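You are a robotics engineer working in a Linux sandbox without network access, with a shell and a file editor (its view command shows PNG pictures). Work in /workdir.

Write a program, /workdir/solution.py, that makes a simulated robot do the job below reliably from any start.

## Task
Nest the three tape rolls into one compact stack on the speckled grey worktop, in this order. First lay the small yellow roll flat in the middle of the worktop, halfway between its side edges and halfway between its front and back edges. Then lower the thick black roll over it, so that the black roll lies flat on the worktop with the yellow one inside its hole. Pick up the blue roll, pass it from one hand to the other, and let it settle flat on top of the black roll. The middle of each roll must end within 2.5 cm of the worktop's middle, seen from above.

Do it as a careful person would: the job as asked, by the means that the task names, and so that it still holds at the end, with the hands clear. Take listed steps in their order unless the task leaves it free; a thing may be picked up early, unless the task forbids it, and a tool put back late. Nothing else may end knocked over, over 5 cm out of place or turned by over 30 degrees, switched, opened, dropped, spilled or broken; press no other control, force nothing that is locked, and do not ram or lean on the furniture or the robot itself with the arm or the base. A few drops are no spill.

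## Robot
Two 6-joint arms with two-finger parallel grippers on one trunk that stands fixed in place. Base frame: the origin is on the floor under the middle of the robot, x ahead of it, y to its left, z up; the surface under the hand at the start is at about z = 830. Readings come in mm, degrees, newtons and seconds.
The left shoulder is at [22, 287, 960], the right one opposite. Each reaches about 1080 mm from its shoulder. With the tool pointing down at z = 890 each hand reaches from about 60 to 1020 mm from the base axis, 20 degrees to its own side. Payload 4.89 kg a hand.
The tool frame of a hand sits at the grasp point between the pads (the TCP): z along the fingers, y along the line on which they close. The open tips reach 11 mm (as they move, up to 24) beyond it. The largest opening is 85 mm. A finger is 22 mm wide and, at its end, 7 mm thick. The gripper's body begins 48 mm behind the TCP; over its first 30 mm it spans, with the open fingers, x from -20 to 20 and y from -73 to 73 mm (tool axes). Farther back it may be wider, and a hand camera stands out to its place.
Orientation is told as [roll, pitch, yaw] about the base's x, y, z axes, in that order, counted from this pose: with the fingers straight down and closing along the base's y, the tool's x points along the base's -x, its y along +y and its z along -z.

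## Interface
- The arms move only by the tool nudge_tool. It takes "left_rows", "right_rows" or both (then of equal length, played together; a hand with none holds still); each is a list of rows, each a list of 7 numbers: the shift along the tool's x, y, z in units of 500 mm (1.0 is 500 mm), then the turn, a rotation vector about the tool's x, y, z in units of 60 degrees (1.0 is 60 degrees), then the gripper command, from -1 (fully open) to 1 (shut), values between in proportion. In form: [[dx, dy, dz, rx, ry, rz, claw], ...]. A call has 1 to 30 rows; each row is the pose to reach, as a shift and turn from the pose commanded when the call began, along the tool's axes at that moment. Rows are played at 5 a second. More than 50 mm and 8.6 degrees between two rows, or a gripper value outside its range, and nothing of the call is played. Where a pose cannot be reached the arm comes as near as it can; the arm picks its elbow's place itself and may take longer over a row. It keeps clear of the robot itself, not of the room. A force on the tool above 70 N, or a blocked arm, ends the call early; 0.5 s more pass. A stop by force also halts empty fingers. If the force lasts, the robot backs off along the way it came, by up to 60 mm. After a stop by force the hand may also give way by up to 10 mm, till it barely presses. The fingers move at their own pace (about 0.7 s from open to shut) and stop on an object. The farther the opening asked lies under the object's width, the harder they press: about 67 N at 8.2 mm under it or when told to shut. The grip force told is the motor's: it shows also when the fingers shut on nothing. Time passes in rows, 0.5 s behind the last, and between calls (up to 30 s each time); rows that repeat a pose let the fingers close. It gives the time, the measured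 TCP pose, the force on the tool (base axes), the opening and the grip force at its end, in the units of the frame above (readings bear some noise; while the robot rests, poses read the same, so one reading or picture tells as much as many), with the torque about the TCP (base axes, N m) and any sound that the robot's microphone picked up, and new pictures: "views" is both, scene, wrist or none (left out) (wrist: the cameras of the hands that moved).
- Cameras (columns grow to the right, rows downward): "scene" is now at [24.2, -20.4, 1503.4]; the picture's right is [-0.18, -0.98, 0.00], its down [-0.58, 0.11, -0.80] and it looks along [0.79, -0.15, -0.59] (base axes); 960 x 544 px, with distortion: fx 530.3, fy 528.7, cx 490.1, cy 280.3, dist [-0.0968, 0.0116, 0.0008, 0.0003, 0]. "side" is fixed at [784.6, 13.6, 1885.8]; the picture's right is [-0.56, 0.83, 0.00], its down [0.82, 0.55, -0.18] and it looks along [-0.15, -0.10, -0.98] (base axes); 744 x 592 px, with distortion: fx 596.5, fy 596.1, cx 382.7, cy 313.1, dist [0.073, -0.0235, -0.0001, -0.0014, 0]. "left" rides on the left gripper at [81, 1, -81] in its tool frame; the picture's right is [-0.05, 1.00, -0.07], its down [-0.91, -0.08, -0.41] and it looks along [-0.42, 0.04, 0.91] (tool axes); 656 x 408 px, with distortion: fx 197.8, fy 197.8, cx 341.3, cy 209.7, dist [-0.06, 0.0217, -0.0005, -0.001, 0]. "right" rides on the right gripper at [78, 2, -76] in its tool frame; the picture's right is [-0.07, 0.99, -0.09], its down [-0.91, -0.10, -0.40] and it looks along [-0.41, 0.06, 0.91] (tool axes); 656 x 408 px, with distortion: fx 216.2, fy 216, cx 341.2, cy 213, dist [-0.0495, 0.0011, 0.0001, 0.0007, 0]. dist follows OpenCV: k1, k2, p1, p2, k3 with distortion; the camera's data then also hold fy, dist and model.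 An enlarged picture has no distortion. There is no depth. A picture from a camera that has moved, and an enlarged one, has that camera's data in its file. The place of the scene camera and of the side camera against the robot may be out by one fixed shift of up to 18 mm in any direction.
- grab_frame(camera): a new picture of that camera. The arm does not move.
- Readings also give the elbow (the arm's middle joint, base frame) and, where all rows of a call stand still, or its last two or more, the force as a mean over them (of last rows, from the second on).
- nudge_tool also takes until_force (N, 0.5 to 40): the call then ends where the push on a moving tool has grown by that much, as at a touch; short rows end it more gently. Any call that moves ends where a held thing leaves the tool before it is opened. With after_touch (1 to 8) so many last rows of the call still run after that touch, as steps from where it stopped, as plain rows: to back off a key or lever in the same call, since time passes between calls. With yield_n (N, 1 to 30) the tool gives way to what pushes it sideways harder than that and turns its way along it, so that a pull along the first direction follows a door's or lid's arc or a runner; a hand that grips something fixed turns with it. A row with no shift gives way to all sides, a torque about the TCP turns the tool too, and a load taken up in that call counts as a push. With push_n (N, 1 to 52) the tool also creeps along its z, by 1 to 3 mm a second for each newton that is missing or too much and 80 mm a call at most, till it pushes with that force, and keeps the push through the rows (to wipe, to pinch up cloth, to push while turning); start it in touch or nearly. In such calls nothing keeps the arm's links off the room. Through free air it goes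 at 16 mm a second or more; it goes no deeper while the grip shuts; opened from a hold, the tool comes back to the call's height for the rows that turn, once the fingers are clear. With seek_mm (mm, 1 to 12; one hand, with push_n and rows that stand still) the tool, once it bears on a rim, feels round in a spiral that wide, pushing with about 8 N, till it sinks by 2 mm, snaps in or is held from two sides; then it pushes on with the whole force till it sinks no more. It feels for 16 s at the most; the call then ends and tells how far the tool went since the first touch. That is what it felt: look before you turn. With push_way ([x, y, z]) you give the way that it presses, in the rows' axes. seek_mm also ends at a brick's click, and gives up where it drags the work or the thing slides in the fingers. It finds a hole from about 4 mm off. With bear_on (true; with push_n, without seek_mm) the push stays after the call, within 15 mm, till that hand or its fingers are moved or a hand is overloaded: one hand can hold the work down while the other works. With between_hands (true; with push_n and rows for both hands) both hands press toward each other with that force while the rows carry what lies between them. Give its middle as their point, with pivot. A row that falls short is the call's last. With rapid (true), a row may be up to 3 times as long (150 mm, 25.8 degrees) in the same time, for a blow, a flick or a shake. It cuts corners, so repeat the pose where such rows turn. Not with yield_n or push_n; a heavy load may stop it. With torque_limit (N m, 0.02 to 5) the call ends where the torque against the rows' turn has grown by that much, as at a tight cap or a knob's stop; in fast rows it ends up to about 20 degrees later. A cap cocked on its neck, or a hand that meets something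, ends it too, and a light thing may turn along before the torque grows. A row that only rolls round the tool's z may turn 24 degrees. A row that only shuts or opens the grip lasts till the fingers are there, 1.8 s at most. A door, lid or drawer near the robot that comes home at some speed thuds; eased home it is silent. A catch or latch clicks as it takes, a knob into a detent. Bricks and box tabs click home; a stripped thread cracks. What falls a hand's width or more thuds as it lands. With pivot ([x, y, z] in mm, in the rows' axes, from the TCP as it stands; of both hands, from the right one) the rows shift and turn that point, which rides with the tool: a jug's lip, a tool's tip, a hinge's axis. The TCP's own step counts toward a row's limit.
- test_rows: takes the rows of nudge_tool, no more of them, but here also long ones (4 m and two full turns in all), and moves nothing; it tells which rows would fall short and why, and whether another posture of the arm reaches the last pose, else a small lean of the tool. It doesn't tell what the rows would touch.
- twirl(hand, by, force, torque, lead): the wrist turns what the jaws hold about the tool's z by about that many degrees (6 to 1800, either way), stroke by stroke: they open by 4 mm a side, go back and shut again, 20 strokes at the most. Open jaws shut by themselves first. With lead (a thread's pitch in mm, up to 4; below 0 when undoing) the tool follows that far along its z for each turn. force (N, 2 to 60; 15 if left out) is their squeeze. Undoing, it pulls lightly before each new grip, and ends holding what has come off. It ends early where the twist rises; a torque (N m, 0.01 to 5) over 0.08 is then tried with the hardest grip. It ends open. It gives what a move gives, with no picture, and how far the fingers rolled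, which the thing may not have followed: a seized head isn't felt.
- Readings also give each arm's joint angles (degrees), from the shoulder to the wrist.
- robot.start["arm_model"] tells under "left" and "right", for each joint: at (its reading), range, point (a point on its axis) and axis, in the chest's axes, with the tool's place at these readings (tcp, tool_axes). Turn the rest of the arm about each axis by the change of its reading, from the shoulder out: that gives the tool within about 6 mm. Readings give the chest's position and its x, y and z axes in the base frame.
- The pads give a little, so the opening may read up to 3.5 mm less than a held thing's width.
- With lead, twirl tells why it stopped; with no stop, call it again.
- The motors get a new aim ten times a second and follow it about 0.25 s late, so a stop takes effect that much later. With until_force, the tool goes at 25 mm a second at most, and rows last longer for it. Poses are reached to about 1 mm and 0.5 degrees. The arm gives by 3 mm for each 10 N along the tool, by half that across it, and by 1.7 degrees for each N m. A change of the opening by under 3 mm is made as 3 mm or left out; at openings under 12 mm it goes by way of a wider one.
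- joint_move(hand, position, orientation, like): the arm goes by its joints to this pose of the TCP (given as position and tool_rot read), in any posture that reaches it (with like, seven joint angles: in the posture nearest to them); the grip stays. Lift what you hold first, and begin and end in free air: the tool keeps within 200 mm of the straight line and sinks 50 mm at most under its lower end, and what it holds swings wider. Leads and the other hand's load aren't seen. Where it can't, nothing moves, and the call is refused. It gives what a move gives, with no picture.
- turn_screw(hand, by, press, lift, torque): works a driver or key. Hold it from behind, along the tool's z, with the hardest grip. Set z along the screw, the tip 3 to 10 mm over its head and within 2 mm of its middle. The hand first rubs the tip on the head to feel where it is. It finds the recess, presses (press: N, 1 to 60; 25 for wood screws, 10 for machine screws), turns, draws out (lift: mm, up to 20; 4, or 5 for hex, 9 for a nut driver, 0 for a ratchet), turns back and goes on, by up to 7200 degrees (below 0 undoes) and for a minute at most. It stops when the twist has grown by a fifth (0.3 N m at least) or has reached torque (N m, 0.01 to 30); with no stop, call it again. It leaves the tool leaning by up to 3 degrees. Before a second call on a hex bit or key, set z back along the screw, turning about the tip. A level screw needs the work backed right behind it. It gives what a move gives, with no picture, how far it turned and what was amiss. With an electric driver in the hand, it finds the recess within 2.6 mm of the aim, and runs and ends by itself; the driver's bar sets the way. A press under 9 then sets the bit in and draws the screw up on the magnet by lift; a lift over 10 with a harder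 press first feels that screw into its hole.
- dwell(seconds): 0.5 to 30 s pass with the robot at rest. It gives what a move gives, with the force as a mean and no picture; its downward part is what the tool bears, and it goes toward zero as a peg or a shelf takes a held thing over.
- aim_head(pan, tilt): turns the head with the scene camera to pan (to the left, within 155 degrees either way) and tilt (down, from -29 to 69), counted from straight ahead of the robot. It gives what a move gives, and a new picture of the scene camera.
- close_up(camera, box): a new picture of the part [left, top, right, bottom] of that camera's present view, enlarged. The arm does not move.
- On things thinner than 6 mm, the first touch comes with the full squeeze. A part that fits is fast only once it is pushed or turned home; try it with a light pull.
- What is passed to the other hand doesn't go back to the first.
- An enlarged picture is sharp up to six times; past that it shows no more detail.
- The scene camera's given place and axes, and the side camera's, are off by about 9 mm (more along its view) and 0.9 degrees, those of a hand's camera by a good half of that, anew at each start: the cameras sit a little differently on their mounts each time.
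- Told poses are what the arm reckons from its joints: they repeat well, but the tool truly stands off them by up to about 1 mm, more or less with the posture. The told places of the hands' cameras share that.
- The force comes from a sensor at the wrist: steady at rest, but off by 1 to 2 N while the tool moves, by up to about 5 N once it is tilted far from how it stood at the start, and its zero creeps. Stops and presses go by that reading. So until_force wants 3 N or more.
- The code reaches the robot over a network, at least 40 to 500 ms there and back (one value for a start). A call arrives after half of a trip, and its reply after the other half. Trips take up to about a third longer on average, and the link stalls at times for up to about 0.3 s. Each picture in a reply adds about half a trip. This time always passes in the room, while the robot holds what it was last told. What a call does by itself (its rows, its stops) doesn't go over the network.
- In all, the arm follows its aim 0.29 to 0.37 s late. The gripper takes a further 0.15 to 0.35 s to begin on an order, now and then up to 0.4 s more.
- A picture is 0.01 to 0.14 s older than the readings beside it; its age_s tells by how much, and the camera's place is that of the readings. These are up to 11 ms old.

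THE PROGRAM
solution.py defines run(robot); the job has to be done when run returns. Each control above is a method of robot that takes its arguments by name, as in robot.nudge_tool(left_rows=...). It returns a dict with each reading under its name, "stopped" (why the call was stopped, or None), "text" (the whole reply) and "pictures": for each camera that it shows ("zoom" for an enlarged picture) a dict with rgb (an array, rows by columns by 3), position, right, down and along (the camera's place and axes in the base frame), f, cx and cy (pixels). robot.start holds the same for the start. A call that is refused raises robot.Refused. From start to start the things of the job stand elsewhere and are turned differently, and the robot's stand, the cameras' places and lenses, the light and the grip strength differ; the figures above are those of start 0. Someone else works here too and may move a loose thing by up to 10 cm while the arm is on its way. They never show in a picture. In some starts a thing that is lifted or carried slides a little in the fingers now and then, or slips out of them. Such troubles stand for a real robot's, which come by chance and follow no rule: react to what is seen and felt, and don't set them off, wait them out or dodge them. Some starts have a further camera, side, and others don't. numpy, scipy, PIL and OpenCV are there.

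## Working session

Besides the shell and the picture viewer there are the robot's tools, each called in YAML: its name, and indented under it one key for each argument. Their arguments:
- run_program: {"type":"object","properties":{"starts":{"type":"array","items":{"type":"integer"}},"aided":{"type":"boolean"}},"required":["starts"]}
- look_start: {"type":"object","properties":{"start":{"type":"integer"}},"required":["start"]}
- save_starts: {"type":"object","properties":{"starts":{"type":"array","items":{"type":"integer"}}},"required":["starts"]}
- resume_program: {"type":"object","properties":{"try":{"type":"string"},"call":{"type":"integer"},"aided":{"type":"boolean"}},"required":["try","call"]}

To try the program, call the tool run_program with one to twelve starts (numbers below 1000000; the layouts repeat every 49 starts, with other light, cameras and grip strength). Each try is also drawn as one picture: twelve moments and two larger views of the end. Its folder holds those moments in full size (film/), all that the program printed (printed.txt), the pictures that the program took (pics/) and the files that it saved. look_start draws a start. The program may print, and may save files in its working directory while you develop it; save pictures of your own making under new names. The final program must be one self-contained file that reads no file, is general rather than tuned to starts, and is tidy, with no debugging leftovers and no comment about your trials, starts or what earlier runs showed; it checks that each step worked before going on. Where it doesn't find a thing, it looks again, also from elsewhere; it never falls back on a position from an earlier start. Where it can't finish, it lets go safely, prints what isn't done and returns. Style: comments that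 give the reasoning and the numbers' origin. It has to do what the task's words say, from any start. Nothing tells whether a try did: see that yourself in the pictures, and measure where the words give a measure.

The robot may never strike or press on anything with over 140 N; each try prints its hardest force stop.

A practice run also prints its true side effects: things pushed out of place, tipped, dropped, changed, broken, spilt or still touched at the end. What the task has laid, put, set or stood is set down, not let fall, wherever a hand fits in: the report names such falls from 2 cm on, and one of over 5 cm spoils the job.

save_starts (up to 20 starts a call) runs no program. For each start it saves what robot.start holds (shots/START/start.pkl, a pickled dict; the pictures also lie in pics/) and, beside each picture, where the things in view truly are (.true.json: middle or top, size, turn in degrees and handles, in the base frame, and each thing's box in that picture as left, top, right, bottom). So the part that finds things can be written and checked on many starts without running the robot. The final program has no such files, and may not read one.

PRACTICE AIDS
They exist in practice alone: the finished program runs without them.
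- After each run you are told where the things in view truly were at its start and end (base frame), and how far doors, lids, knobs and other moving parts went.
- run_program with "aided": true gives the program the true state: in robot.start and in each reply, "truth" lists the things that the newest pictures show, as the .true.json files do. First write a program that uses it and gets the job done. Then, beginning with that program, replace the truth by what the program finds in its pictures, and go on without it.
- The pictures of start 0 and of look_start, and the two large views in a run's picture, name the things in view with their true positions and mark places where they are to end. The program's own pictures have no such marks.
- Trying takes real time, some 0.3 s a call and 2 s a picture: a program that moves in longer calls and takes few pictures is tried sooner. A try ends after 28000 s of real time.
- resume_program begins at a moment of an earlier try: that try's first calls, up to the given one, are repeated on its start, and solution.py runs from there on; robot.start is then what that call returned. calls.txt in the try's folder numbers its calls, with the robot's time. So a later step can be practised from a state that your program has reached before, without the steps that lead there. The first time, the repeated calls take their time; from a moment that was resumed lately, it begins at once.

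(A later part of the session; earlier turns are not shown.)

```bash
cd /workdir && cat dev/src/10_base.py dev/src/20_worktop.py
```

```text
"""Nest the yellow, black and blue tape rolls in the middle of the speckled worktop.

The cameras give no depth and sit up to 18 mm off their told places, while the yellow roll
has only 9 mm of play in the black one. So the program first calibrates the cameras on the
worktop's own pattern, which also gives the top's height and edges. Then it works in rounds:
find the rolls, do the first step that is still open, look again. Each grip is aimed with
the hand's camera and checked by the fingers' opening, and each roll is lowered till it is
felt to bear.

Lengths are in mm and, unless noted, angles in degrees and places in the base frame.
"""

import copy
import itertools

import cv2
import numpy as np
from scipy import ndimage
from scipy.optimize import least_squares
from scipy.spatial import cKDTree
from scipy.spatial.transform import Rotation

HANDS = ("left", "right")
# The sign of a heading that points from that arm toward the robot's middle.
INWARD = {"left": -1.0, "right": 1.0}
UP = np.array([0.0, 0.0, 1.0])


class Setback(Exception):
    """A step did not work out; the job looks again and goes on from what it sees."""


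def other(hand):
    return "left" if hand == "right" else "right"


# ------------------------------------------------------------------ geometry

def unit(v):
    return v / np.maximum(np.linalg.norm(v, axis=-1, keepdims=True), 1e-9)


def turn(vector):
    """The rotation matrix of a rotation vector (radians)."""
    return cv2.Rodrigues(np.asarray(vector, float))[0]


def turn_vector(matrix):
    return Rotation.from_matrix(matrix).as_rotvec()


def turn_onto(a, b):
    """The smallest rotation that takes the unit vector a to the unit vector b."""
    axis = np.cross(a, b)
    return turn(unit(axis) * np.arctan2(np.linalg.norm(axis), a @ b))


def wrap(degrees):
    return (degrees + 180.0) % 360.0 - 180.0


def bearing(v):
    return float(np.degrees(np.arctan2(v[1], v[0])))


def toward(degrees):
    """The level unit vector(s) with that bearing."""
    a = np.radians(degrees)
    return np.stack([np.cos(a), np.sin(a), np.zeros_like(a)], -1)


def apart(a, b):
    """Distance as seen from above."""
    return float(np.linalg.norm(a[:2] - b[:2]))


def at_height(point, z):
    return np.array([point[0], point[1], z], float)


# Fingers straight down, the camera (on the tool's +x) on the side of the base's +x.
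FINGERS_DOWN = np.diag([1.0, -1.0, -1.0])


def attitude(heading, lean, bank=0.0):
    """Tool axes with the camera toward `heading` and the fingers tipped that way by
    `lean`. Without bank the jaws close along a level line, so the pads stay upright."""
    angles = [heading, -lean, bank]
    return Rotation.from_euler("ZYX", angles, degrees=True).as_matrix() @ FINGERS_DOWN


class Pose:
    """A place and axes (columns) in the base frame."""

    def __init__(self, place, axes):
        self.place, self.axes = np.array(place, float), np.array(axes, float)

    def __matmul__(self, inner):
        return Pose(self.carry(inner.place), self.axes @ inner.axes)

    def inverse(self):
        return Pose(-self.axes.T @ self.place, self.axes.T)

    def carry(self, points):
        return np.asarray(points) @ self.axes.T + self.place

    def shifted(self, shift):
        return Pose(self.place + shift, self.axes)

    def is_like(self, pose):
        """Whether the two differ by less than half a finger's width and 15 degrees."""
        turned = np.degrees(np.linalg.norm(turn_vector(self.axes.T @ pose.axes)))
        return np.linalg.norm(self.place - pose.place) < 11.0 and turned < 15.0

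    def angles(self):
        """Heading, lean and bank, as attitude() takes them."""
        angles = Rotation.from_matrix(self.axes @ FINGERS_DOWN).as_euler("ZYX", degrees=True)
        return angles * [1, -1, 1]


def tool_pose(readings, hand):
    """The told angles count from the pose with the tool's x and z against the base's."""
    turned = Rotation.from_euler("xyz", readings[hand + "_tool_rot"], degrees=True)
    return Pose(readings[hand + "_position"], turned.as_matrix() @ np.diag([-1.0, 1.0, -1.0]))


# ------------------------------------------------------------------- cameras

class View:
    """One picture with its camera. All measuring is done on enlarged pictures, which
    have no distortion; that of a plain picture only serves to aim the enlargement."""

    def __init__(self, camera, picture):
        self.camera = camera
        self.rgb = picture["rgb"]
        self.size = np.array(self.rgb.shape[1::-1])
        axes = np.column_stack([picture["right"], picture["down"], picture["along"]])
        self.told = Pose(picture["position"], Rotation.from_matrix(axes).as_matrix())
        self.pose = self.told
        self.focal = np.array([picture["f"], picture.get("fy") or picture["f"]])
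        # The data count from the picture's corner, OpenCV from the first pixel's middle.
        self.middle = np.array([picture["cx"], picture["cy"]]) - 0.5
        self.radial = (0.0, 0.0) if picture.get("dist") is None else picture["dist"][:2]
        # 1 where the room shows, 0 where the robot itself may be in the way.
        self.open = np.ones(self.rgb.shape[:2], np.uint8)

    def corrected(self, error):
        """This view with the camera's mounting error (3 in mm, 3 in radians) applied."""
        view = copy.copy(self)
        view.pose = self.told @ Pose(error[:3], turn(error[3:]))
        return view

    def project(self, points):
        local = (np.asarray(points) - self.pose.place) @ self.pose.axes
        xy = local[..., :2] / np.maximum(local[..., 2:], 1.0)
        # The lens polynomial holds only inside the picture, so it is not followed beyond.
        r2 = np.minimum((xy ** 2).sum(-1, keepdims=True), 3.0)
        return xy * (1 + r2 * (self.radial[0] + r2 * self.radial[1])) * self.focal + self.middle

    def rays(self, pixels):
        xy = (np.asarray(pixels, float) - self.middle) / self.focal
        return np.concatenate([xy, np.ones_like(xy[..., :1])], -1) @ self.pose.axes.T

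    def on_level(self, pixels, z):
        """Where the pixels' lines of sight meet the height z."""
        rays = self.rays(pixels)
        return self.pose.place + rays * (z - self.pose.place[2]) / rays[..., 2:]

    def pixel_size(self, point):
        """Millimetres that one pixel spans at that point."""
        return float((point - self.pose.place) @ self.pose.axes[:, 2] / self.focal[0])

    def outline(self, points):
        """The convex outline of a body in the picture, or None if it is behind the lens."""
        points = points[(points - self.pose.place) @ self.pose.axes[:, 2] > 3.0]
        if len(points) < 3:
            return None
        return cv2.convexHull(np.clip(self.project(points), -3e4, 3e4).round().astype(np.int32))

    def without(self, bodies):
        """This view with the given convex bodies (point sets) ruled out."""
        view = copy.copy(self)
        view.open = self.open.copy()
        for outline in map(self.outline, bodies):
            if outline is not None:
                cv2.fillConvexPoly(view.open, outline, 0)
        return view

    def sees(self, pixels):
        """Which of the pixels lie in the picture and show the room."""
        return sample(self.open.astype(np.float32), pixels, cv2.BORDER_CONSTANT) > 0.99

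    def log_grey(self):
        """Contrasts in this don't depend on the light; the 10 damps noise in dark parts."""
        return np.log(self.rgb.astype(np.float32).mean(2) + 10.0)


def sample(image, pixels, border=cv2.BORDER_REPLICATE):
    """The image's values at an array (1 or 2 dimensions) of pixel positions."""
    grid = np.clip(pixels, -3e4, 3e4).astype(np.float32).reshape(-1, pixels.shape[-2], 2)
    values = cv2.remap(image, grid, None, cv2.INTER_LINEAR, borderMode=border)
    return values.reshape(pixels.shape[:-1] + image.shape[2:])


def blur(image, sigma):
    return cv2.GaussianBlur(image, (0, 0), sigma)


def peak_offset(before, peak, after):
    """Where the parabola through three evenly spaced values has its top."""
    return np.clip(0.5 * (before - after) / np.minimum(before - 2 * peak + after, -1e-9), -1, 1)


# ------------------------------------------------- calibration on the speckle

class Chart:
    """A square, level grid onto which pictures are drawn as if seen from above."""

    def __init__(self, middle, half_width, cell):
        steps = np.arange(-half_width, half_width, cell)
        x, y = np.meshgrid(steps, steps)
        self.points = np.stack([x, y, np.zeros_like(x)], -1) + middle
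        self.cell = cell

    def place(self, cells):
        """The base-frame points of (column, row) positions."""
        cells = np.asarray(cells, float)
        return self.points[0, 0] + np.concatenate([cells * self.cell, 0 * cells[..., :1]], -1)

    def speckle(self, view):
        """The view's fine pattern on this grid, and where the view covers it. The grains
        are 2 to 3 mm wide; the clip keeps an object's edge from outweighing them."""
        pixels = view.project(self.points)
        grey = sample(view.log_grey(), pixels)
        pattern = blur(grey, 1.0 / self.cell) - blur(grey, 3.5 / self.cell)
        return np.clip(pattern, -0.1, 0.1), view.sees(pixels)


def speckled_region(view):
    """Outline (pixels) of the largest finely patterned region. The median over a window
    ignores lone edges, so walls, shelves and their outlines all count as smooth."""
    grey = view.log_grey()
    # From the head a grain spans 1 to 2 pixels; the window takes in some ten each way.
    grain = np.abs(blur(grey, 0.8) - blur(grey, 2.0))
    grain = cv2.medianBlur(np.clip(grain * 4000, 0, 255).astype(np.uint8), 21) * view.open
    _, mask = cv2.threshold(grain, 0, 1, cv2.THRESH_OTSU)
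    mask = cv2.morphologyEx(mask, cv2.MORPH_OPEN,
                            cv2.getStructuringElement(cv2.MORPH_ELLIPSE, (19, 19)))
    outlines, _ = cv2.findContours(mask, cv2.RETR_EXTERNAL, cv2.CHAIN_APPROX_SIMPLE)
    largest = max(outlines, key=cv2.contourArea, default=None)
    if largest is None or cv2.contourArea(largest) < 0.03 * mask.size:
        return None
    return cv2.convexHull(largest)[:, 0].astype(float)


def match_speckle(view, overview, z, slack, stride=35.0):
    """Pixels of a hand's view and of the head's overview that show the same spots of the
    worktop, which is taken to be at height z. `slack` (mm) is how far to search."""
    # Cells of half a grain, out to where the view gets too slanted to resolve the grains.
    chart = Chart(at_height(view.pose.place, z), 260.0 + slack, 1.25)
    near, covered = chart.speckle(view)
    far, _ = chart.speckle(overview)
    half, search = 20, int(slack / chart.cell)
    edge = half + search
    spots = range(edge, len(near) - edge, int(stride / chart.cell))
    pairs = []
    for row, col in itertools.product(spots, spots):
        patch = np.s_[row - half:row + half + 1, col - half:col + half + 1]
        if not covered[patch].all() or near[patch].std() < 0.004:
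            continue
        window = far[row - edge:row + edge + 1, col - edge:col + edge + 1]
        score = cv2.matchTemplate(window, near[patch], cv2.TM_CCOEFF_NORMED)
        r, c = np.unravel_index(score.argmax(), score.shape)
        # A 50 mm patch holds some 200 grains: chance correlations stay under 0.3.
        if score[r, c] > 0.5 and 0 < r < 2 * search and 0 < c < 2 * search:
            pairs.append([col, row, col + c - search + peak_offset(*score[r, c - 1:c + 2]),
                          row + r - search + peak_offset(*score[r - 1:r + 2, c])])
    if len(pairs) < 6:
        return np.zeros((0, 2)), np.zeros((0, 2))
    pairs = np.array(pairs)
    # Spots of one plane agree on one homography; those on things that stand on it do not.
    _, agree = cv2.findHomography(pairs[:, :2], pairs[:, 2:], cv2.RANSAC, 0.8)
    pairs = pairs[agree.ravel() > 0]
    return view.project(chart.place(pairs[:, :2])), overview.project(chart.place(pairs[:, 2:]))


class Calibration:
    """The cameras' mounting errors and the worktop's height. The arms' poses are good to
    a millimetre, so views of the same grains from several poses give all of these away."""

    # Expected errors in mm and radians, from the robot's description.
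    SPREAD = {"scene": np.repeat([10.0, 0.016], 3), "left": np.repeat([5.0, 0.009], 3),
              "right": np.repeat([5.0, 0.009], 3)}
    POSE_SPREAD = np.repeat([0.4, 0.001], 3)
    MATCH_SPREAD = 0.3

    def __init__(self, overview):
        self.overview = overview
        self.errors = {camera: np.zeros(6) for camera in self.SPREAD}
        self.z = None
        self.matches = []

    def apply(self, view):
        return view.corrected(self.errors[view.camera])

    def count(self, camera):
        return sum(view.camera == camera for view, _, _ in self.matches)

    def add(self, view):
        """Take in one more view from a hand; tells whether it showed enough worktop."""
        def matched(z, slack, stride=35.0):
            return match_speckle(self.apply(view), self.apply(self.overview), z, slack, stride)

        z = self.z
        if z is None:
            # The patterns only match at about the right scale, that is, the right height,
            # so heights are tried in steps of 5 percent.
            heights = view.pose.place[2] - np.geomspace(200.0, 650.0, 26)
            z = max(heights, key=lambda height: len(matched(height, 90.0, 50.0)[0]))
        near, far = matched(z, 90.0 if self.z is None else 25.0)
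        # Any 4 spots agree on a homography; three times as many don't by chance.
        if len(near) < 12:
            return False
        self.z = z
        self.matches.append((view, near, far))
        self.solve()
        # With the charts now laid exactly over each other, more spots match, and better.
        near, far = matched(self.z, 5.0, 25.0)
        if len(near) >= 12:
            self.matches[-1] = (view, near, far)
            self.solve()
        return True

    def solve(self):
        """Least squares over z, the mounting errors and a small error of each arm pose,
        the errors counted in their expected spreads."""
        def errors_of(x):
            return {camera: x[1 + 6 * i:7 + 6 * i] * spread
                    for i, (camera, spread) in enumerate(self.SPREAD.items())}

        def misfit(x):
            errors, z = errors_of(x), self.z + x[0]
            overview = self.overview.corrected(errors["scene"])
            parts = [x[1:]]
            for (view, near, far), wobble in zip(self.matches, x[19:].reshape(-1, 6)):
                view = view.corrected(errors[view.camera] + wobble * self.POSE_SPREAD)
                gap = view.on_level(near, z) - overview.on_level(far, z)
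                parts.append(gap[:, :2].ravel() / self.MATCH_SPREAD)
            return np.concatenate(parts)

        x = least_squares(misfit, np.zeros(19 + 6 * len(self.matches)), method="lm").x
        self.errors, self.z = errors_of(x), self.z + x[0]
```

```bash
cd /workdir && cat dev/src/25_worktop.py
```

```text
# --------------------------------------------------------------- the worktop

class Worktop:
    """The worktop's rectangle, and what stands on it besides the rolls.

    Only spots that truly lie in the top face look alike from the head and from a hand.
    That tells the top from the slab's speckled sides and from the walls of like colour,
    and it shows even a clear jug as a hole in the pattern."""

    ALIKE = 0.65      # the same grains correlate by nearly 1; others scatter by 0.2 round 0
    TALLEST = 150.0   # how tall a thing is taken to be where no camera sees over it

    def __init__(self, calibration, rough_middle):
        self.z = calibration.z
        # Wide enough for a top 750 mm square, however it is turned.
        self.chart = Chart(at_height(rough_middle, self.z), 560.0, 1.25)
        views = [calibration.apply(view) for view, _, _ in calibration.matches]
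        self.patterns = [(view.pose.place, *self.chart.speckle(view)) for view in views]
        overview = calibration.apply(calibration.overview)
        self.fit(np.max(self.likeness(overview), axis=0) > self.ALIKE)
        self.sharpen(views + [overview])
        self.first_seen = None   # the spots that no roll hid from the head at its first look

    def likeness(self, overview):
        """For each hand view, its local correlation with the overview."""
        window = 5.0 / self.chart.cell
        far, _ = self.chart.speckle(overview)
        far_power = blur(far * far, window)
        return [blur(far * near * covered, window)
                / np.sqrt(far_power * blur(near * near, window) + 1e-10)
                for _, near, covered in self.patterns]

    def fit(self, bare):
        """Each edge is the line at which the bare area ends most abruptly."""
        labels, _ = ndimage.label(ndimage.binary_opening(bare, iterations=5))
        if not labels.any():
            raise Setback("the worktop's pattern can't be made out")
        points = self.chart.points[labels == np.bincount(labels[labels > 0]).argmax()]

        def edges(direction):
            along = points @ toward(direction)
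            first = along.min() - 20.0
            counts = np.bincount((along - first).astype(int), minlength=int(np.ptp(along)) + 40)
            slope = ndimage.gaussian_filter1d(counts.astype(float), 3.0, order=1)
            return np.ptp(slope), first + slope.argmax() + 0.5, first + slope.argmin() + 0.5

        yaw = max(np.arange(0.0, 90.0, 0.5), key=lambda a: edges(a)[0] + edges(a + 90)[0])
        limits = np.array([edges(yaw)[1:], edges(yaw + 90)[1:]])
        self.axes = toward(np.array([yaw, yaw + 90]))
        self.middle = limits.mean(1) @ self.axes + self.z * UP
        self.half = (limits[:, 1] - limits[:, 0]) / 2
        # How much of the rectangle is seen bare, and how much bare top lies outside it.
        self.filled = len(points) * self.chart.cell ** 2 / (4 * self.half.prod())
        self.spilled = float(np.mean(self.inside(points) < -8.0))

    def sharpen(self, views):
        """The correlation's window smears the outline by up to 15 mm. The edge itself is
        the step in brightness that falls on the same line in all views."""
        offsets = np.arange(-22.0, 12.0)
        lengthwise = np.linspace(-0.9, 0.9, 240)[:, None, None]
        greys = [view.log_grey() for view in views]
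        for k, sign in itertools.product((0, 1), (-1, 1)):
            outward = sign * self.axes[k]
            points = (self.middle + lengthwise * self.half[1 - k] * self.axes[1 - k]
                      + (self.half[k] + offsets[:, None]) * outward)
            votes = np.zeros(len(offsets))
            for view, grey in zip(views, greys):
                pixels = view.project(points)
                # In 8 stretches with one vote each, as things hide parts of the edge.
                stretches = sample(grey, pixels).reshape(8, -1, len(offsets)).mean(1)
                seen = view.sees(pixels).reshape(8, -1).all(1)
                steps = np.gradient(stretches[seen], axis=1) ** 2
                votes += (steps / (steps.sum(1, keepdims=True) + 1e-4)).sum(0)
            if votes.any():
                offset = offsets[ndimage.gaussian_filter1d(votes, 1.5).argmax()]
                self.middle = self.middle + outward * offset / 2
                self.half[k] += offset / 2

    def inside(self, points):
        """How far within the edges the points lie, seen from above."""
        return (self.half - np.abs((points - self.middle) @ self.axes.T)).min(-1)

    def beyond(self, points):
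        """How far past the two edges that face away from the robot the points lie."""
        away = np.sign(self.axes @ self.middle)
        return ((points - self.middle) @ self.axes.T * away - self.half).max(-1)

    def headroom(self, points, radius=0.0):
        """How far balls round the points are above the top. What stands on the furniture
        alongside isn't mapped; from 25 mm out it is taken as a bank as high as a mug."""
        bank = np.clip(2.0 * (radius - self.inside(points) - 25.0), 0.0, 95.0)
        return points[..., 2] - radius - self.z - bank

    def corners(self, margin):
        signs = np.array([[1, 1], [1, -1], [-1, -1], [-1, 1]])
        return self.middle + signs * (self.half + margin) @ self.axes

    def occupied(self, overview, bare, thin):
        """Which of the spots that aren't known to be bare have a thing in front of them, and
        where that is surely opaque. Worktop that merely was hidden from the hands is grainy
        and grey; things are not."""
        pattern, covered = self.chart.speckle(overview)
        points = self.chart.points[thin]
        on_top = covered[thin] & (self.inside(points) > 8.0)
        if self.first_seen is None:
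            self.first_seen = on_top
        bare, doubtful = on_top & bare, on_top & ~bare
        # Glass only halves the grain, as chance does here and there. Where a roll has lain,
        # chance is the likelier of the two, so a thing has to be smoother there to count.
        grain = cv2.medianBlur((np.abs(pattern) * 2500).astype(np.uint8), 13)[thin]
        smooth = grain < np.where(self.first_seen, 0.6, 0.33) * np.median(grain[bare])
        rgb = blur(overview.rgb.astype(np.float32), 3.0)
        colours = np.log(sample(rgb, overview.project(points)) + 10.0)
        colours -= np.median(colours[bare], axis=0)
        # Shadows and glass dim all three channels alike, and by less than half.
        tinted = np.ptp(colours, axis=2) > 0.1
        opaque = ndimage.binary_opening(colours.min(2) < np.log(0.5), np.ones((3, 3)))
        sure = ndimage.binary_opening(doubtful & (smooth | tinted), np.ones((2, 2)))
        return doubtful & ndimage.binary_dilation(sure, iterations=6), opaque

    def clutter(self, overview, rolls):
        """A height map of the other things, in cells of 5 mm: each occupied spot is filled
        up to where some camera's line of sight to bare worktop passes over it."""
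        step = 4
        thin = np.s_[::step, ::step]
        cell, points = step * self.chart.cell, self.chart.points[thin]
        bare = [likeness[thin] > self.ALIKE for likeness in self.likeness(overview)]
        bare.append(np.any(bare, axis=0))
        lenses = [lens for lens, _, _ in self.patterns] + [overview.pose.place]
        standing, opaque = self.occupied(
            overview.without([roll.outline(8.0) for roll in rolls]), bare[-1], thin)
        heights = np.zeros(standing.shape)
        for height in np.arange(cell, self.TALLEST + 1, cell):
            heights[standing] = height
            for lens, seen_bare in zip(lenses, bare):
                rays = points[standing] + height * UP - lens
                ground = lens + rays * (self.z - lens[2]) / rays[:, 2:]
                cells = ((ground - points[0, 0]) / cell).T[1::-1]
                standing[standing] = ~ndimage.map_coordinates(seen_bare, cells, order=0)
        return Clutter(points[0, 0], cell, heights, opaque)


class Clutter:
    """Distances to a height map. A handle or spout stands out over bare worktop and is
    not in the map, so the tall things are kept apart and given a wider berth."""

    WIDE = 36.0   # half the width from which a thing may be a vessel, however low it seems

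    def __init__(self, corner, cell, heights, opaque):
        self.corner, self.cell = corner, cell
        # Lines of sight pass through glass, so what is wide and may be clear counts as tall.
        clear = ndimage.binary_fill_holes(heights) & ~opaque
        wide = ndimage.distance_transform_edt(clear) * cell > self.WIDE
        tall = ndimage.binary_opening(heights > 70.0, iterations=3)
        if wide.any():
            tall |= ndimage.distance_transform_edt(~wide) * cell <= self.WIDE
        # The correlation's window eats into each thing's outline; that is given back here.
        tall = ndimage.binary_dilation(tall, iterations=2)
        self.heights = np.maximum(ndimage.grey_dilation(heights, 3), tall * Worktop.TALLEST)
        solid = np.arange(0.0, 240.0, cell)[:, None, None] < self.heights
        self.fields = [ndimage.distance_transform_edt(~part) * cell if part.any() else None
                       for part in (solid, solid & tall)]

    def distances(self, points):
        """The least distance of the points to anything, and to anything tall."""
        cells = ((points - self.corner) / self.cell).T[::-1]
        cells[0] = np.maximum(cells[0], 0.0)
        return [1e3 if field is None else
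                float(ndimage.map_coordinates(field, cells, order=0, cval=1e3).min())
                for field in self.fields]
```

```bash
cd /workdir && sed -n 1,290p dev/src/70_job.py
```

```text
# ------------------------------------------------------------------- the job

class Job:
    """Looks at the worktop, does the first step that is still open, and looks again. So a
    roll that has slipped or been moved is simply found and fetched once more."""

    ROUNDS = 16             # the three steps, the last look, and room for mishaps
    FREE_STRIDE = 40.0      # mm a row: 200 mm/s with an empty hand,
    LOADED_STRIDE = 22.0    # 110 mm/s with a roll
    # How near the middle each roll has to be. The task allows 25 mm, of which 7 are kept
    # for the error of the survey; the lower rolls keep more, as the next is laid on them.
    ALLOWED = {"yellow": 11.0, "black": 15.0, "blue": 18.0}
    STEPS = {"yellow": "lay the yellow roll in the middle",
             "black": "lower the black roll over the yellow one",
             "blue": "pass the blue roll from hand to hand and lay it on the black one"}

    def __init__(self, robot):
        self.robot = robot
        self.body = Body(robot)
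        self.calibration = self.worktop = self.plan = None
        # The hands begin well above everything, so that height is free to move in.
        self.free_height = max(self.body.tool(hand).place[2] for hand in HANDS)
        self.giver = None        # the hand that first had the blue roll
        self.passed = False      # whether it has handed it on
        self.open_steps = list(self.STEPS)

    # ---- moving

    def move(self, hand, stations, stride=None):
        """Follow the stations. A stop or a lost load is a setback."""
        stride = stride or (self.LOADED_STRIDE if self.holding(hand) else self.FREE_STRIDE)
        stopped = self.body.play({hand: poses_along(hand, stations, stride, eased=True)})
        self.check_holds()
        if stopped:
            raise Setback("the %s hand was %s" % (hand, stopped))

    def go(self, hand, goal, stride=None):
        self.move(hand, [self.body.tool(hand), goal], stride)

    def travel(self, hand, goal):
        self.move(hand, self.plan.route(hand, goal))

    def trim(self, hand, goal):
        """Work off the millimetre or so by which a longer move may miss its pose."""
        for _ in range(2):
            self.body.settle()
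            if np.linalg.norm(self.body.tool(hand).place - goal.place) < 0.6:
                break
            self.go(hand, goal, 5.0)

    def feel(self, hand, goal, stride, force=5.0):
        """Move toward the goal till something is touched; gives how far short it ended.
        The force reading wanders by 2 N, so 5 N is the lightest touch that is sure."""
        self.body.play({hand: poses_along(hand, [self.body.tool(hand), goal], stride)},
                       until_force=force)
        self.check_holds()
        return float(np.linalg.norm(self.body.tool(hand).place - goal.place))

    def rise(self, hand, height):
        self.go(hand, self.body.tool(hand).shifted(height * UP), 12.0)

    def park(self, hands=HANDS):
        """Take the hands back in front of their shoulders, out of the head's view."""
        for hand in hands:
            place = [400.0, self.body.arms[hand].shoulder[1] - 35.0, self.free_height]
            pose = Pose(place, attitude(60.0 * INWARD[hand], 0.0))
            if np.linalg.norm(self.body.tool(hand).place - pose.place) > 15.0:
                (self.travel if self.plan else self.go)(hand, pose)

    # ---- seeing

    def view(self, camera, points=None):
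        view = self.body.close_up(camera, points)
        if self.calibration:
            view = self.calibration.apply(view)
        view = view.without(self.body.shapes(camera))
        view.open = cv2.erode(view.open, np.ones((7, 7), np.uint8))
        return view

    def view_of(self, camera, roll, margin=22.0):
        return self.view(camera, roll.outline(margin))

    def finder(self, view, colour):
        rolls = self.plan.lying() + [self.plan.held(hand) for hand in self.plan.holds]
        return RollFinder(view, colour, self.worktop, rolls)

    def overview(self):
        corners = self.worktop.corners(25.0)
        return self.view("scene", np.vstack([corners, corners + 60.0 * UP]))

    def frame_worktop(self):
        """An enlarged head picture that the speckled top fills, and the top's outline in it."""
        # First all that the arms can reach, from a hand's length below them downward.
        reach = np.array([[430.0, 0.0, 0.0], [900.0, 650.0, 0.0], [900.0, -650.0, 0.0],
                          [1450.0, 0.0, 0.0]])
        reach = np.vstack([reach + (self.free_height - depth) * UP for depth in (200.0, 400.0)])
        for pan in (-5.0, -30.0, 20.0):
            self.body.aim_head(pan, 38.0)
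            view = self.view("scene", reach @ turn(np.radians(pan) * UP).T)
            outline = speckled_region(view)
            if outline is not None:
                outline = outline.mean(0) + 1.12 * (outline - outline.mean(0))
                view = self.view("scene", view.pose.place + 1000.0 * view.rays(outline))
                outline = speckled_region(view)
            if outline is not None:
                return view, outline
        raise Setback("the speckled worktop is not in view")

    def within_reach(self, hand, pose):
        """The pose, drawn toward the shoulder till the arm takes it with ease."""
        arm = self.body.arms[hand]
        for _ in range(20):
            if arm.solve(pose, 30.0) is not None:
                return pose
            pose = pose.shifted(20.0 * toward(bearing(arm.shoulder - pose.place)))
        raise Setback("the %s arm has no posture for looking at the worktop" % hand)

    def survey(self):
        """Calibrate the cameras on the worktop's pattern, and measure the worktop."""
        self.calibration = None
        self.park()
        overview, outline = self.frame_worktop()
        self.calibration = calibration = Calibration(overview)

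        def rough_middle(z):
            (x, y), _, _ = cv2.minAreaRect(overview.on_level(outline, z)[:, :2].astype(np.float32))
            return np.array([x, y, z])

        def look_from(hand, place, heading, lean):
            self.go(hand, self.within_reach(
                hand, Pose(place, attitude(INWARD[hand] * heading, lean))))
            return calibration.add(self.view(hand))

        # Till the height is known, the hand stays up where it is sure to be free.
        ahead = toward(bearing(rough_middle(self.free_height - 300.0)))
        if not any(look_from("right", distance * ahead + self.free_height * UP, 50.0, 30.0)
                   for distance in (700.0, 800.0, 600.0)):
            raise Setback("the worktop's pattern can't be made out from the hand")
        # Turning shows a camera's sideways error, leaning its error in height. Each entry:
        # ahead of the middle, toward the hand's own side, above the top, heading, lean.
        stations = ((-150, 60, 190, 110, 25), (-130, 30, 180, 55, 5),
                    (-200, 90, 165, 45, 55), (-30, 20, 200, 50, 40))
        for hand in ("right", "left"):
            for forward, aside, height, heading, lean in stations:
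                offset = [forward, -INWARD[hand] * aside, height]
                look_from(hand, rough_middle(calibration.z) + offset, heading, lean)
            self.park([hand])
        if min(map(calibration.count, HANDS)) < 3:
            raise Setback("too few hand views show the worktop's pattern")
        worktop = Worktop(calibration, rough_middle(calibration.z))
        if worktop.filled < 0.5 or worktop.spilled > 0.03:
            raise Setback("the worktop's edges don't make a rectangle")
        self.worktop, self.plan = worktop, Planner(self.body, worktop)

    def peer(self, point):
        """A hand's view from as straight above the point as an arm can get."""
        hand = min(HANDS, key=lambda hand: apart(point, self.body.arms[hand].shoulder))
        self.park([other(hand)])
        self.body.opening[hand] = FULL_OPENING
        axes = attitude(self.plan.headings(hand, point)[1], 35.0)
        place = at_height(point - axes @ self.body.mounts[hand].place, self.worktop.z + 185.0)
        self.travel(hand, self.within_reach(hand, Pose(place, axes)))
        return self.view(hand, at_height(point, self.worktop.z) + 150.0 * toward(
            np.arange(0.0, 360.0, 30.0)))

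    def spot(self, view, colour):
        """Look for one roll in a view and note where it lies; tells whether it was seen."""
        finder, roll = self.finder(view, colour), self.plan.rolls.get(colour)
        if roll:
            roll = finder.anywhere(roll)
        else:
            # At first sight it is measured, in a picture that it fills.
            roll = finder.flat(Roll(colour, np.zeros(3), Roll.USUAL[colour]), finder.UNSIZED)
            if roll:
                finder = self.finder(self.view_of(view.camera, roll), colour)
                roll = finder.best([roll], finder.UNSIZED) or roll
        if roll:
            self.plan.rolls[colour] = roll
        return roll is not None

    def look(self):
        """Find all three rolls anew: from the head, and what is hidden there from above."""
        self.park()
        overview = self.overview()
        missing = ["blue", "black", "yellow"]
        # Twice, as one roll may only be made out once it is known what covers it.
        for _ in range(2):
            missing = [colour for colour in missing if not self.spot(overview, colour)]
        rolls = self.plan.rolls
        self.plan.clutter = self.worktop.clutter(overview, rolls.values())
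        if not missing:
            return
        points = [rolls[colour].top for colour in missing + list(rolls) if colour in rolls]
        points += [self.worktop.middle, *(self.worktop.middle + self.worktop.corners(0.0)) / 2]
        for i, point in enumerate(points):
            if missing and all(apart(point, earlier) > 40.0 for earlier in points[:i]):
                view = self.peer(point)
                missing = [colour for colour in missing if not self.spot(view, colour)]
        self.plan.clutter = self.worktop.clutter(overview, rolls.values())
        self.park()
        if missing:
            raise Setback("the %s roll is nowhere to be seen" % " and the ".join(missing))

    # ---- holding

    def holding(self, hand):
        return self.plan is not None and hand in self.plan.holds

    def check_holds(self):
        """Fingers that have closed by a further 7 mm have nothing between them any more."""
        lost = [self.plan.release(hand) for hand in filter(self.holding, HANDS)
                if self.body.gap(hand) < self.plan.holds[hand].gap - 7.0]
        if lost:
            raise Setback("the %s roll has slipped from the fingers" % lost[0].roll.colour)

    def measure_hold(self, hand):
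        """See how the roll sits in the fingers; gives how far that is from what was thought."""
        self.body.settle()
        view = self.view_of(hand, self.plan.held(hand))
        self.check_holds()
        expected, tool = self.plan.held(hand), self.body.tool(hand)
        roll = self.finder(view, expected.colour).gripped(expected, tool)
        if roll is None:
            raise Setback("the %s roll can't be made out in the hand" % expected.colour)
        self.plan.holds[hand] = Hold(roll, tool, self.body.gap(hand))
        return roll.offset(expected)

    def shut_on(self, hand, roll, grip):
        """Shut the fingers, and check by their opening that the roll is between them."""
        self.body.set_opening(hand, grip.closing)
        # The pads give by up to 3.5 mm.
        if not -7.0 < self.body.gap(hand) - grip.gap < 5.0:
            self.body.set_opening(hand, grip.opening)
            raise Setback("the %s hand did not get hold of the %s roll" % (hand, roll.colour))
        self.plan.holds[hand] = Hold(roll, self.body.tool(hand), self.body.gap(hand))

    def let_go(self, hand, level=None):
        """Open by 9 mm a side, which frees the roll and keeps off what is round it."""
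        hold = self.plan.release(hand, level)
        self.body.set_opening(hand, hold.gap + 18.0)
        if self.body.gap(hand) < self.body.opening[hand] - 4.0:
            self.body.set_opening(hand, hold.gap + 18.0)

    # ---- the steps

    def approach(self, hand, colour, pose, opening):
        """Go to above the pose that was planned for a roll, and see that it is still there."""
        planned = self.plan.rolls[colour]
        self.body.opening[hand] = opening
        self.travel(hand, pose.shifted(Planner.HOVER * UP))
        roll = self.sight(hand, colour)
        # Up to half of the 15 mm of room that was planned for, the plan still holds.
        if roll.offset(planned) > 8.0:
            raise Setback("the %s roll has been moved" % colour)
        return roll

    def pick(self, colour, picking):
        """Pick a roll up as planned, aiming by the hand's own camera."""
        _, hand, grip, heading = picking
        pose = grip.pose(self.plan.rolls[colour], heading)
        roll = self.approach(hand, colour, pose, grip.opening)
        pose = grip.pose(roll, heading)
        way_out = roll.axis if roll.tilt < 5.0 else -pose.axes[:, 2]
        mouth = pose.shifted((grip.depth + 8.0) * way_out / (way_out @ roll.axis))
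        self.go(hand, mouth, 12.0)
        self.trim(hand, mouth)
        # Noted as failed till it has worked, so that a new try takes another grip.
        self.plan.failed.append(pose)
        if self.feel(hand, pose, 4.0) > 3.0:
            raise Setback("the fingers met something on the way to the %s roll" % colour)
        # The fingers have 11 mm of play a side; a third of that is let pass.
        if self.sight(hand, colour).offset(roll) > 4.0:
            raise Setback("the %s roll has shifted under the hand" % colour)
        self.shut_on(hand, roll, grip)
        self.plan.failed.pop()
        if colour == "blue" and self.giver is None:
            self.giver = hand
        self.rise(hand, Planner.HOVER - 3.0)
        self.measure_hold(hand)

    def sight(self, hand, colour):
        """Measure a lying roll with the hand's camera; it must be about where it was."""
        roll = self.plan.rolls[colour]
        roll = self.finder(self.view_of(hand, roll), colour).confirm(roll)
        if roll is None:
            raise Setback("the %s roll is no longer where it was" % colour)
        self.plan.rolls[colour] = roll
        return roll

    def laying_pose(self, hand, foot):
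```

```bash
cd /workdir && sed -n 290,540p dev/src/70_job.py
```

```text
    def laying_pose(self, hand, foot):
        laying = self.plan.laying(hand, self.plan.holds[hand], foot)
        if laying is None:
            raise Setback("as the %s hand holds its roll, it can't lay it there" % hand)
        return laying[1]

    def aim_at(self, hand, colour, foot, hover):
        """Stop short of the roll that the held one is to go on, where the camera sees it
        past the held one, and measure it; gives `foot` moved onto its axis."""
        pose = self.laying_pose(hand, foot)
        heading, points = pose.angles()[0], self.plan.outline(hand)
        options = []
        for swerve, rise in itertools.product((0.0, -30.0, 30.0), (0.0, 15.0, 40.0)):
            short = pose.shifted((hover + rise) * UP - 100.0 * toward(heading + swerve))
            if self.plan.strain(hand, [short]) is not None:
                cost = self.plan.crowding(short.carry(points)) + abs(swerve) / 30 + rise / 8
                options.append((cost, short))
        if options:
            self.travel(hand, cheapest(options)[1])
        self.measure_hold(hand)
        base = self.sight(hand, colour)
        if apart(base.top, self.worktop.middle) > self.ALLOWED[colour]:
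            raise Setback("the %s roll is no longer in the middle" % colour)
        return at_height(base.top, foot[2])

    def poise(self, hand, foot, hover):
        """Bring the held roll level to `hover` mm above `foot`; gives the pose that lays it
        there. It may slide on the way, so it is measured again on arrival."""
        for _ in range(4):
            pose = self.laying_pose(hand, foot)
            self.travel(hand, pose.shifted(hover * UP))
            if self.measure_hold(hand) < 2.0:
                pose = self.plan.holds[hand].pose(foot, pose.angles()[0])
                self.trim(hand, pose.shifted(hover * UP))
                return pose
        raise Setback("the %s roll keeps sliding in the fingers" % self.plan.held(hand).colour)

    def lay(self, hand, foot, hover, base=None):
        """Lower the held roll at `foot`, or on the axis of the roll of colour `base`, till
        it bears, and let go. If it meets something too early, it is lifted and aimed anew."""
        for _ in range(3):
            if base:
                foot = self.aim_at(hand, base, foot, hover)
            pose = self.poise(hand, foot, hover)
            # Slowly over the last millimetres, as a stop takes 0.3 s to act.
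            if self.feel(hand, pose.shifted(5.0 * UP), 3.0) < 2.0:
                self.feel(hand, pose.shifted(-4.0 * UP), 1.0)
            if self.body.tool(hand).place[2] - pose.place[2] < 3.0:
                self.let_go(hand, foot[2])
                return self.rise(hand, Planner.HOVER)
            self.go(hand, pose.shifted(hover * UP), 8.0)
        raise Setback("the %s roll does not come down flat" % self.plan.held(hand).colour)

    def hands_for(self, colour):
        """The blue roll stays with the hand that had it first till it is passed on, and
        then never goes back to that hand."""
        if colour != "blue" or self.giver is None:
            return HANDS
        return (other(self.giver),) if self.passed else (self.giver,)

    def fetching(self, colour, foot):
        return cheapest(self.plan.picking(hand, self.plan.rolls[colour], foot)
                        for hand in self.hands_for(colour))

    def put_aside(self, hand, near):
        """Lay what the hand holds on the nearest bare spot that it can."""
        hold = self.plan.holds[hand]
        for margin in (35.0, 10.0):
            for foot in itertools.islice(self.plan.free_spots(hold.roll, near, margin), 60):
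                if self.plan.laying(hand, hold, foot):
                    return self.lay(hand, foot, 35.0)
        raise Setback("there is no bare spot for the %s roll" % hold.roll.colour)

    def drag(self, colour):
        """Draw a roll that no grip gets at toward the robot."""
        planned = self.plan.rolls[colour]
        dragging = cheapest(way for hand in HANDS for way in self.plan.draggings(hand, planned))
        if dragging is None:
            raise Setback("no hand can get at the %s roll" % colour)
        _, hand, pose, shift = dragging
        pose = pose.shifted(self.approach(hand, colour, pose, 0.0).top - planned.top)
        self.trim(hand, pose.shifted(20.0 * UP))
        self.feel(hand, pose.shifted(-4.0 * UP), 1.5)
        # The arm gives 0.2 mm a newton, so 2 mm past a touch it bears down with 10 N.
        self.go(hand, self.body.tool(hand).shifted(-2.0 * UP), 1.0)
        self.feel(hand, self.body.tool(hand).shifted(shift), 4.0, 15.0)
        self.back_off(hand)

    def bring_near(self, colour):
        """Move a roll that is in the way, or out of reach of the hand that needs it, to the
        robot's side of the worktop, where both hands get at it."""
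        picking = self.fetching(colour, None)
        if picking is None:
            return self.drag(colour)
        self.pick(colour, picking)
        self.put_aside(picking[1], self.worktop.middle - 200.0 * toward(0.0))

    def stack(self, colour):
        """Bring one roll to its place in the stack."""
        rolls = self.plan.rolls
        base = {"yellow": None, "black": "yellow", "blue": "black"}[colour]
        foot = self.worktop.middle if base is None else rolls[base].top
        hover = 14.0
        if colour == "black":
            foot, hover = at_height(foot, self.worktop.z), hover + rolls["yellow"].height
        if colour == "blue" and not self.passed:
            picking = self.giving(foot)
        else:
            picking = self.fetching(colour, foot)
        if picking is None:
            return self.bring_near(colour)
        hand = picking[1]
        self.pick(colour, picking)
        if colour == "blue" and not self.passed:
            hand = self.pass_over(hand, foot)
        self.lay(hand, foot, hover, base)

    def giving(self, foot):
        """How to pick the blue roll up so that the other hand can lay it at `foot`."""
        roll, options = self.plan.rolls["blue"], []
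        for giver in self.hands_for("blue"):
            picking = self.plan.picking(giver, roll, liked_lean=Planner.PASSING_LEAN)
            taking = cheapest(self.plan.takings(other(giver), roll, foot))
            if picking and taking:
                options.append((picking[0] + taking[0], *picking[1:]))
        return cheapest(options)

    def pass_over(self, giver, foot):
        """Pass the blue roll on in the air; the giver opens only once the taker holds it."""
        taker = other(giver)
        giving, grip, heading = self.plan.meeting(giver, foot)
        self.travel(giver, giving)
        if self.measure_hold(giver) > 5.0:
            giving, grip, heading = self.plan.meeting(giver, foot)
            self.travel(giver, giving)
            self.measure_hold(giver)

        def taking(back):
            pose = grip.pose(self.plan.held(giver), heading)
            return pose.shifted(-back * pose.axes[:, 2])

        self.body.opening[taker] = grip.opening
        self.travel(taker, taking(100.0))
        self.go(taker, taking(40.0), 15.0)
        # By the taker's own camera, so that the two arms' errors don't add up.
        view = self.view_of(taker, self.plan.held(giver))
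        self.check_holds()
        roll = self.finder(view, "blue").gripped(self.plan.held(giver), self.body.tool(giver))
        if roll:
            self.plan.holds[giver] = Hold(roll, self.body.tool(giver), self.body.gap(giver))
        else:
            self.measure_hold(giver)
        self.trim(taker, taking(35.0))
        if self.feel(taker, taking(0.0), 4.0) > 3.0:
            raise Setback("the %s hand met something on the way to the blue roll" % taker)
        self.shut_on(taker, self.plan.held(giver), grip)
        self.let_go(giver)
        self.check_holds()
        self.passed = True
        self.back_off(giver)
        self.park([giver])
        self.measure_hold(taker)
        return taker

    def back_off(self, hand):
        tool = self.body.tool(hand)
        self.go(hand, tool.shifted(-100.0 * tool.axes[:, 2]), 15.0)

    # ---- judging

    def in_place(self, colour):
        """Whether that roll lies as it should, given that those before it do. A roll that
        rests on a wrong thing is out by a roll's height or leans by 10 degrees and more; the
        blue one sits safely while it is off by less than the black one's wall is wide."""
        roll, black, yellow = (self.plan.rolls[c] for c in (colour, "black", "yellow"))
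        level = black.top[2] if colour == "blue" else self.worktop.z
        if colour == "black" and apart(roll.top, yellow.top) > roll.hole - yellow.radius + 3.0:
            return False
        if colour == "blue" and not (self.passed and apart(roll.top, black.top) < 12.0):
            return False
        return (roll.tilt < 4.0 and abs(roll.lowest - level) < 5.0
                and apart(roll.top, self.worktop.middle) < self.ALLOWED[colour])

    def in_the_way(self, colour):
        """A later roll that lies on or round this one, or where this one is to go."""
        roll = self.plan.rolls[colour]
        for later in reversed(self.open_steps[1:]):
            later = self.plan.rolls[later]
            touching = later.radius + roll.radius
            covers = apart(later.top, roll.top) < touching - 3.0 and later.top[2] > roll.top[2]
            if covers or apart(later.top, self.worktop.middle) < touching + 5.0:
                return later.colour
        return None

    def set_down(self, hand):
        """The last resort: lower the roll on the spot, as it hangs, till it bears."""
        tool = self.body.tool(hand)
        self.feel(hand, Pose(at_height(tool.place, self.worktop.z + 15.0), tool.axes), 3.0)
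        self.let_go(hand)

    def recover(self):
        """After a setback: get the empty hands out of things, and set down what is held."""
        self.body.settle()
        self.attempt(self.check_holds)
        for hand in sorted(HANDS, key=self.holding):
            if self.holding(hand):
                self.attempt(self.put_aside, hand, self.plan.held(hand).top)
            if self.holding(hand):
                self.attempt(self.set_down, hand)
            if self.plan and self.body.tool(hand).place[2] < self.worktop.z + 130.0:
                self.attempt(self.back_off, hand)
            self.attempt(self.park, [hand])

    def attempt(self, step, *arguments):
        """Do one step; tells whether it went through. A fit to a picture with nothing
        useful in it ends in one of the numerical errors."""
        try:
            step(*arguments)
        except (Setback, self.robot.Refused, ValueError, cv2.error) as setback:
            print("setback:", setback)
            return False
        return True

    def advance(self):
        """See how things stand, and do the first step that is still open."""
        if self.plan is None:
            self.survey()
        self.look()
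        self.open_steps = list(itertools.dropwhile(self.in_place, self.STEPS))
        if self.open_steps:
            obstacle = self.in_the_way(self.open_steps[0])
            if obstacle:
                self.bring_near(obstacle)
            else:
                self.stack(self.open_steps[0])

    def run(self):
        for _ in range(self.ROUNDS):
            if not self.attempt(self.advance):
                self.recover()
            if not self.open_steps:
                print("done; off the middle by", ", ".join(
                    "%.0f mm (%s)" % (apart(roll.top, self.worktop.middle), roll.colour)
                    for roll in self.plan.rolls.values()))
                return
        print("not done:", "; ".join(self.STEPS[colour] for colour in self.open_steps))


def run(robot):
    Job(robot).run()
```

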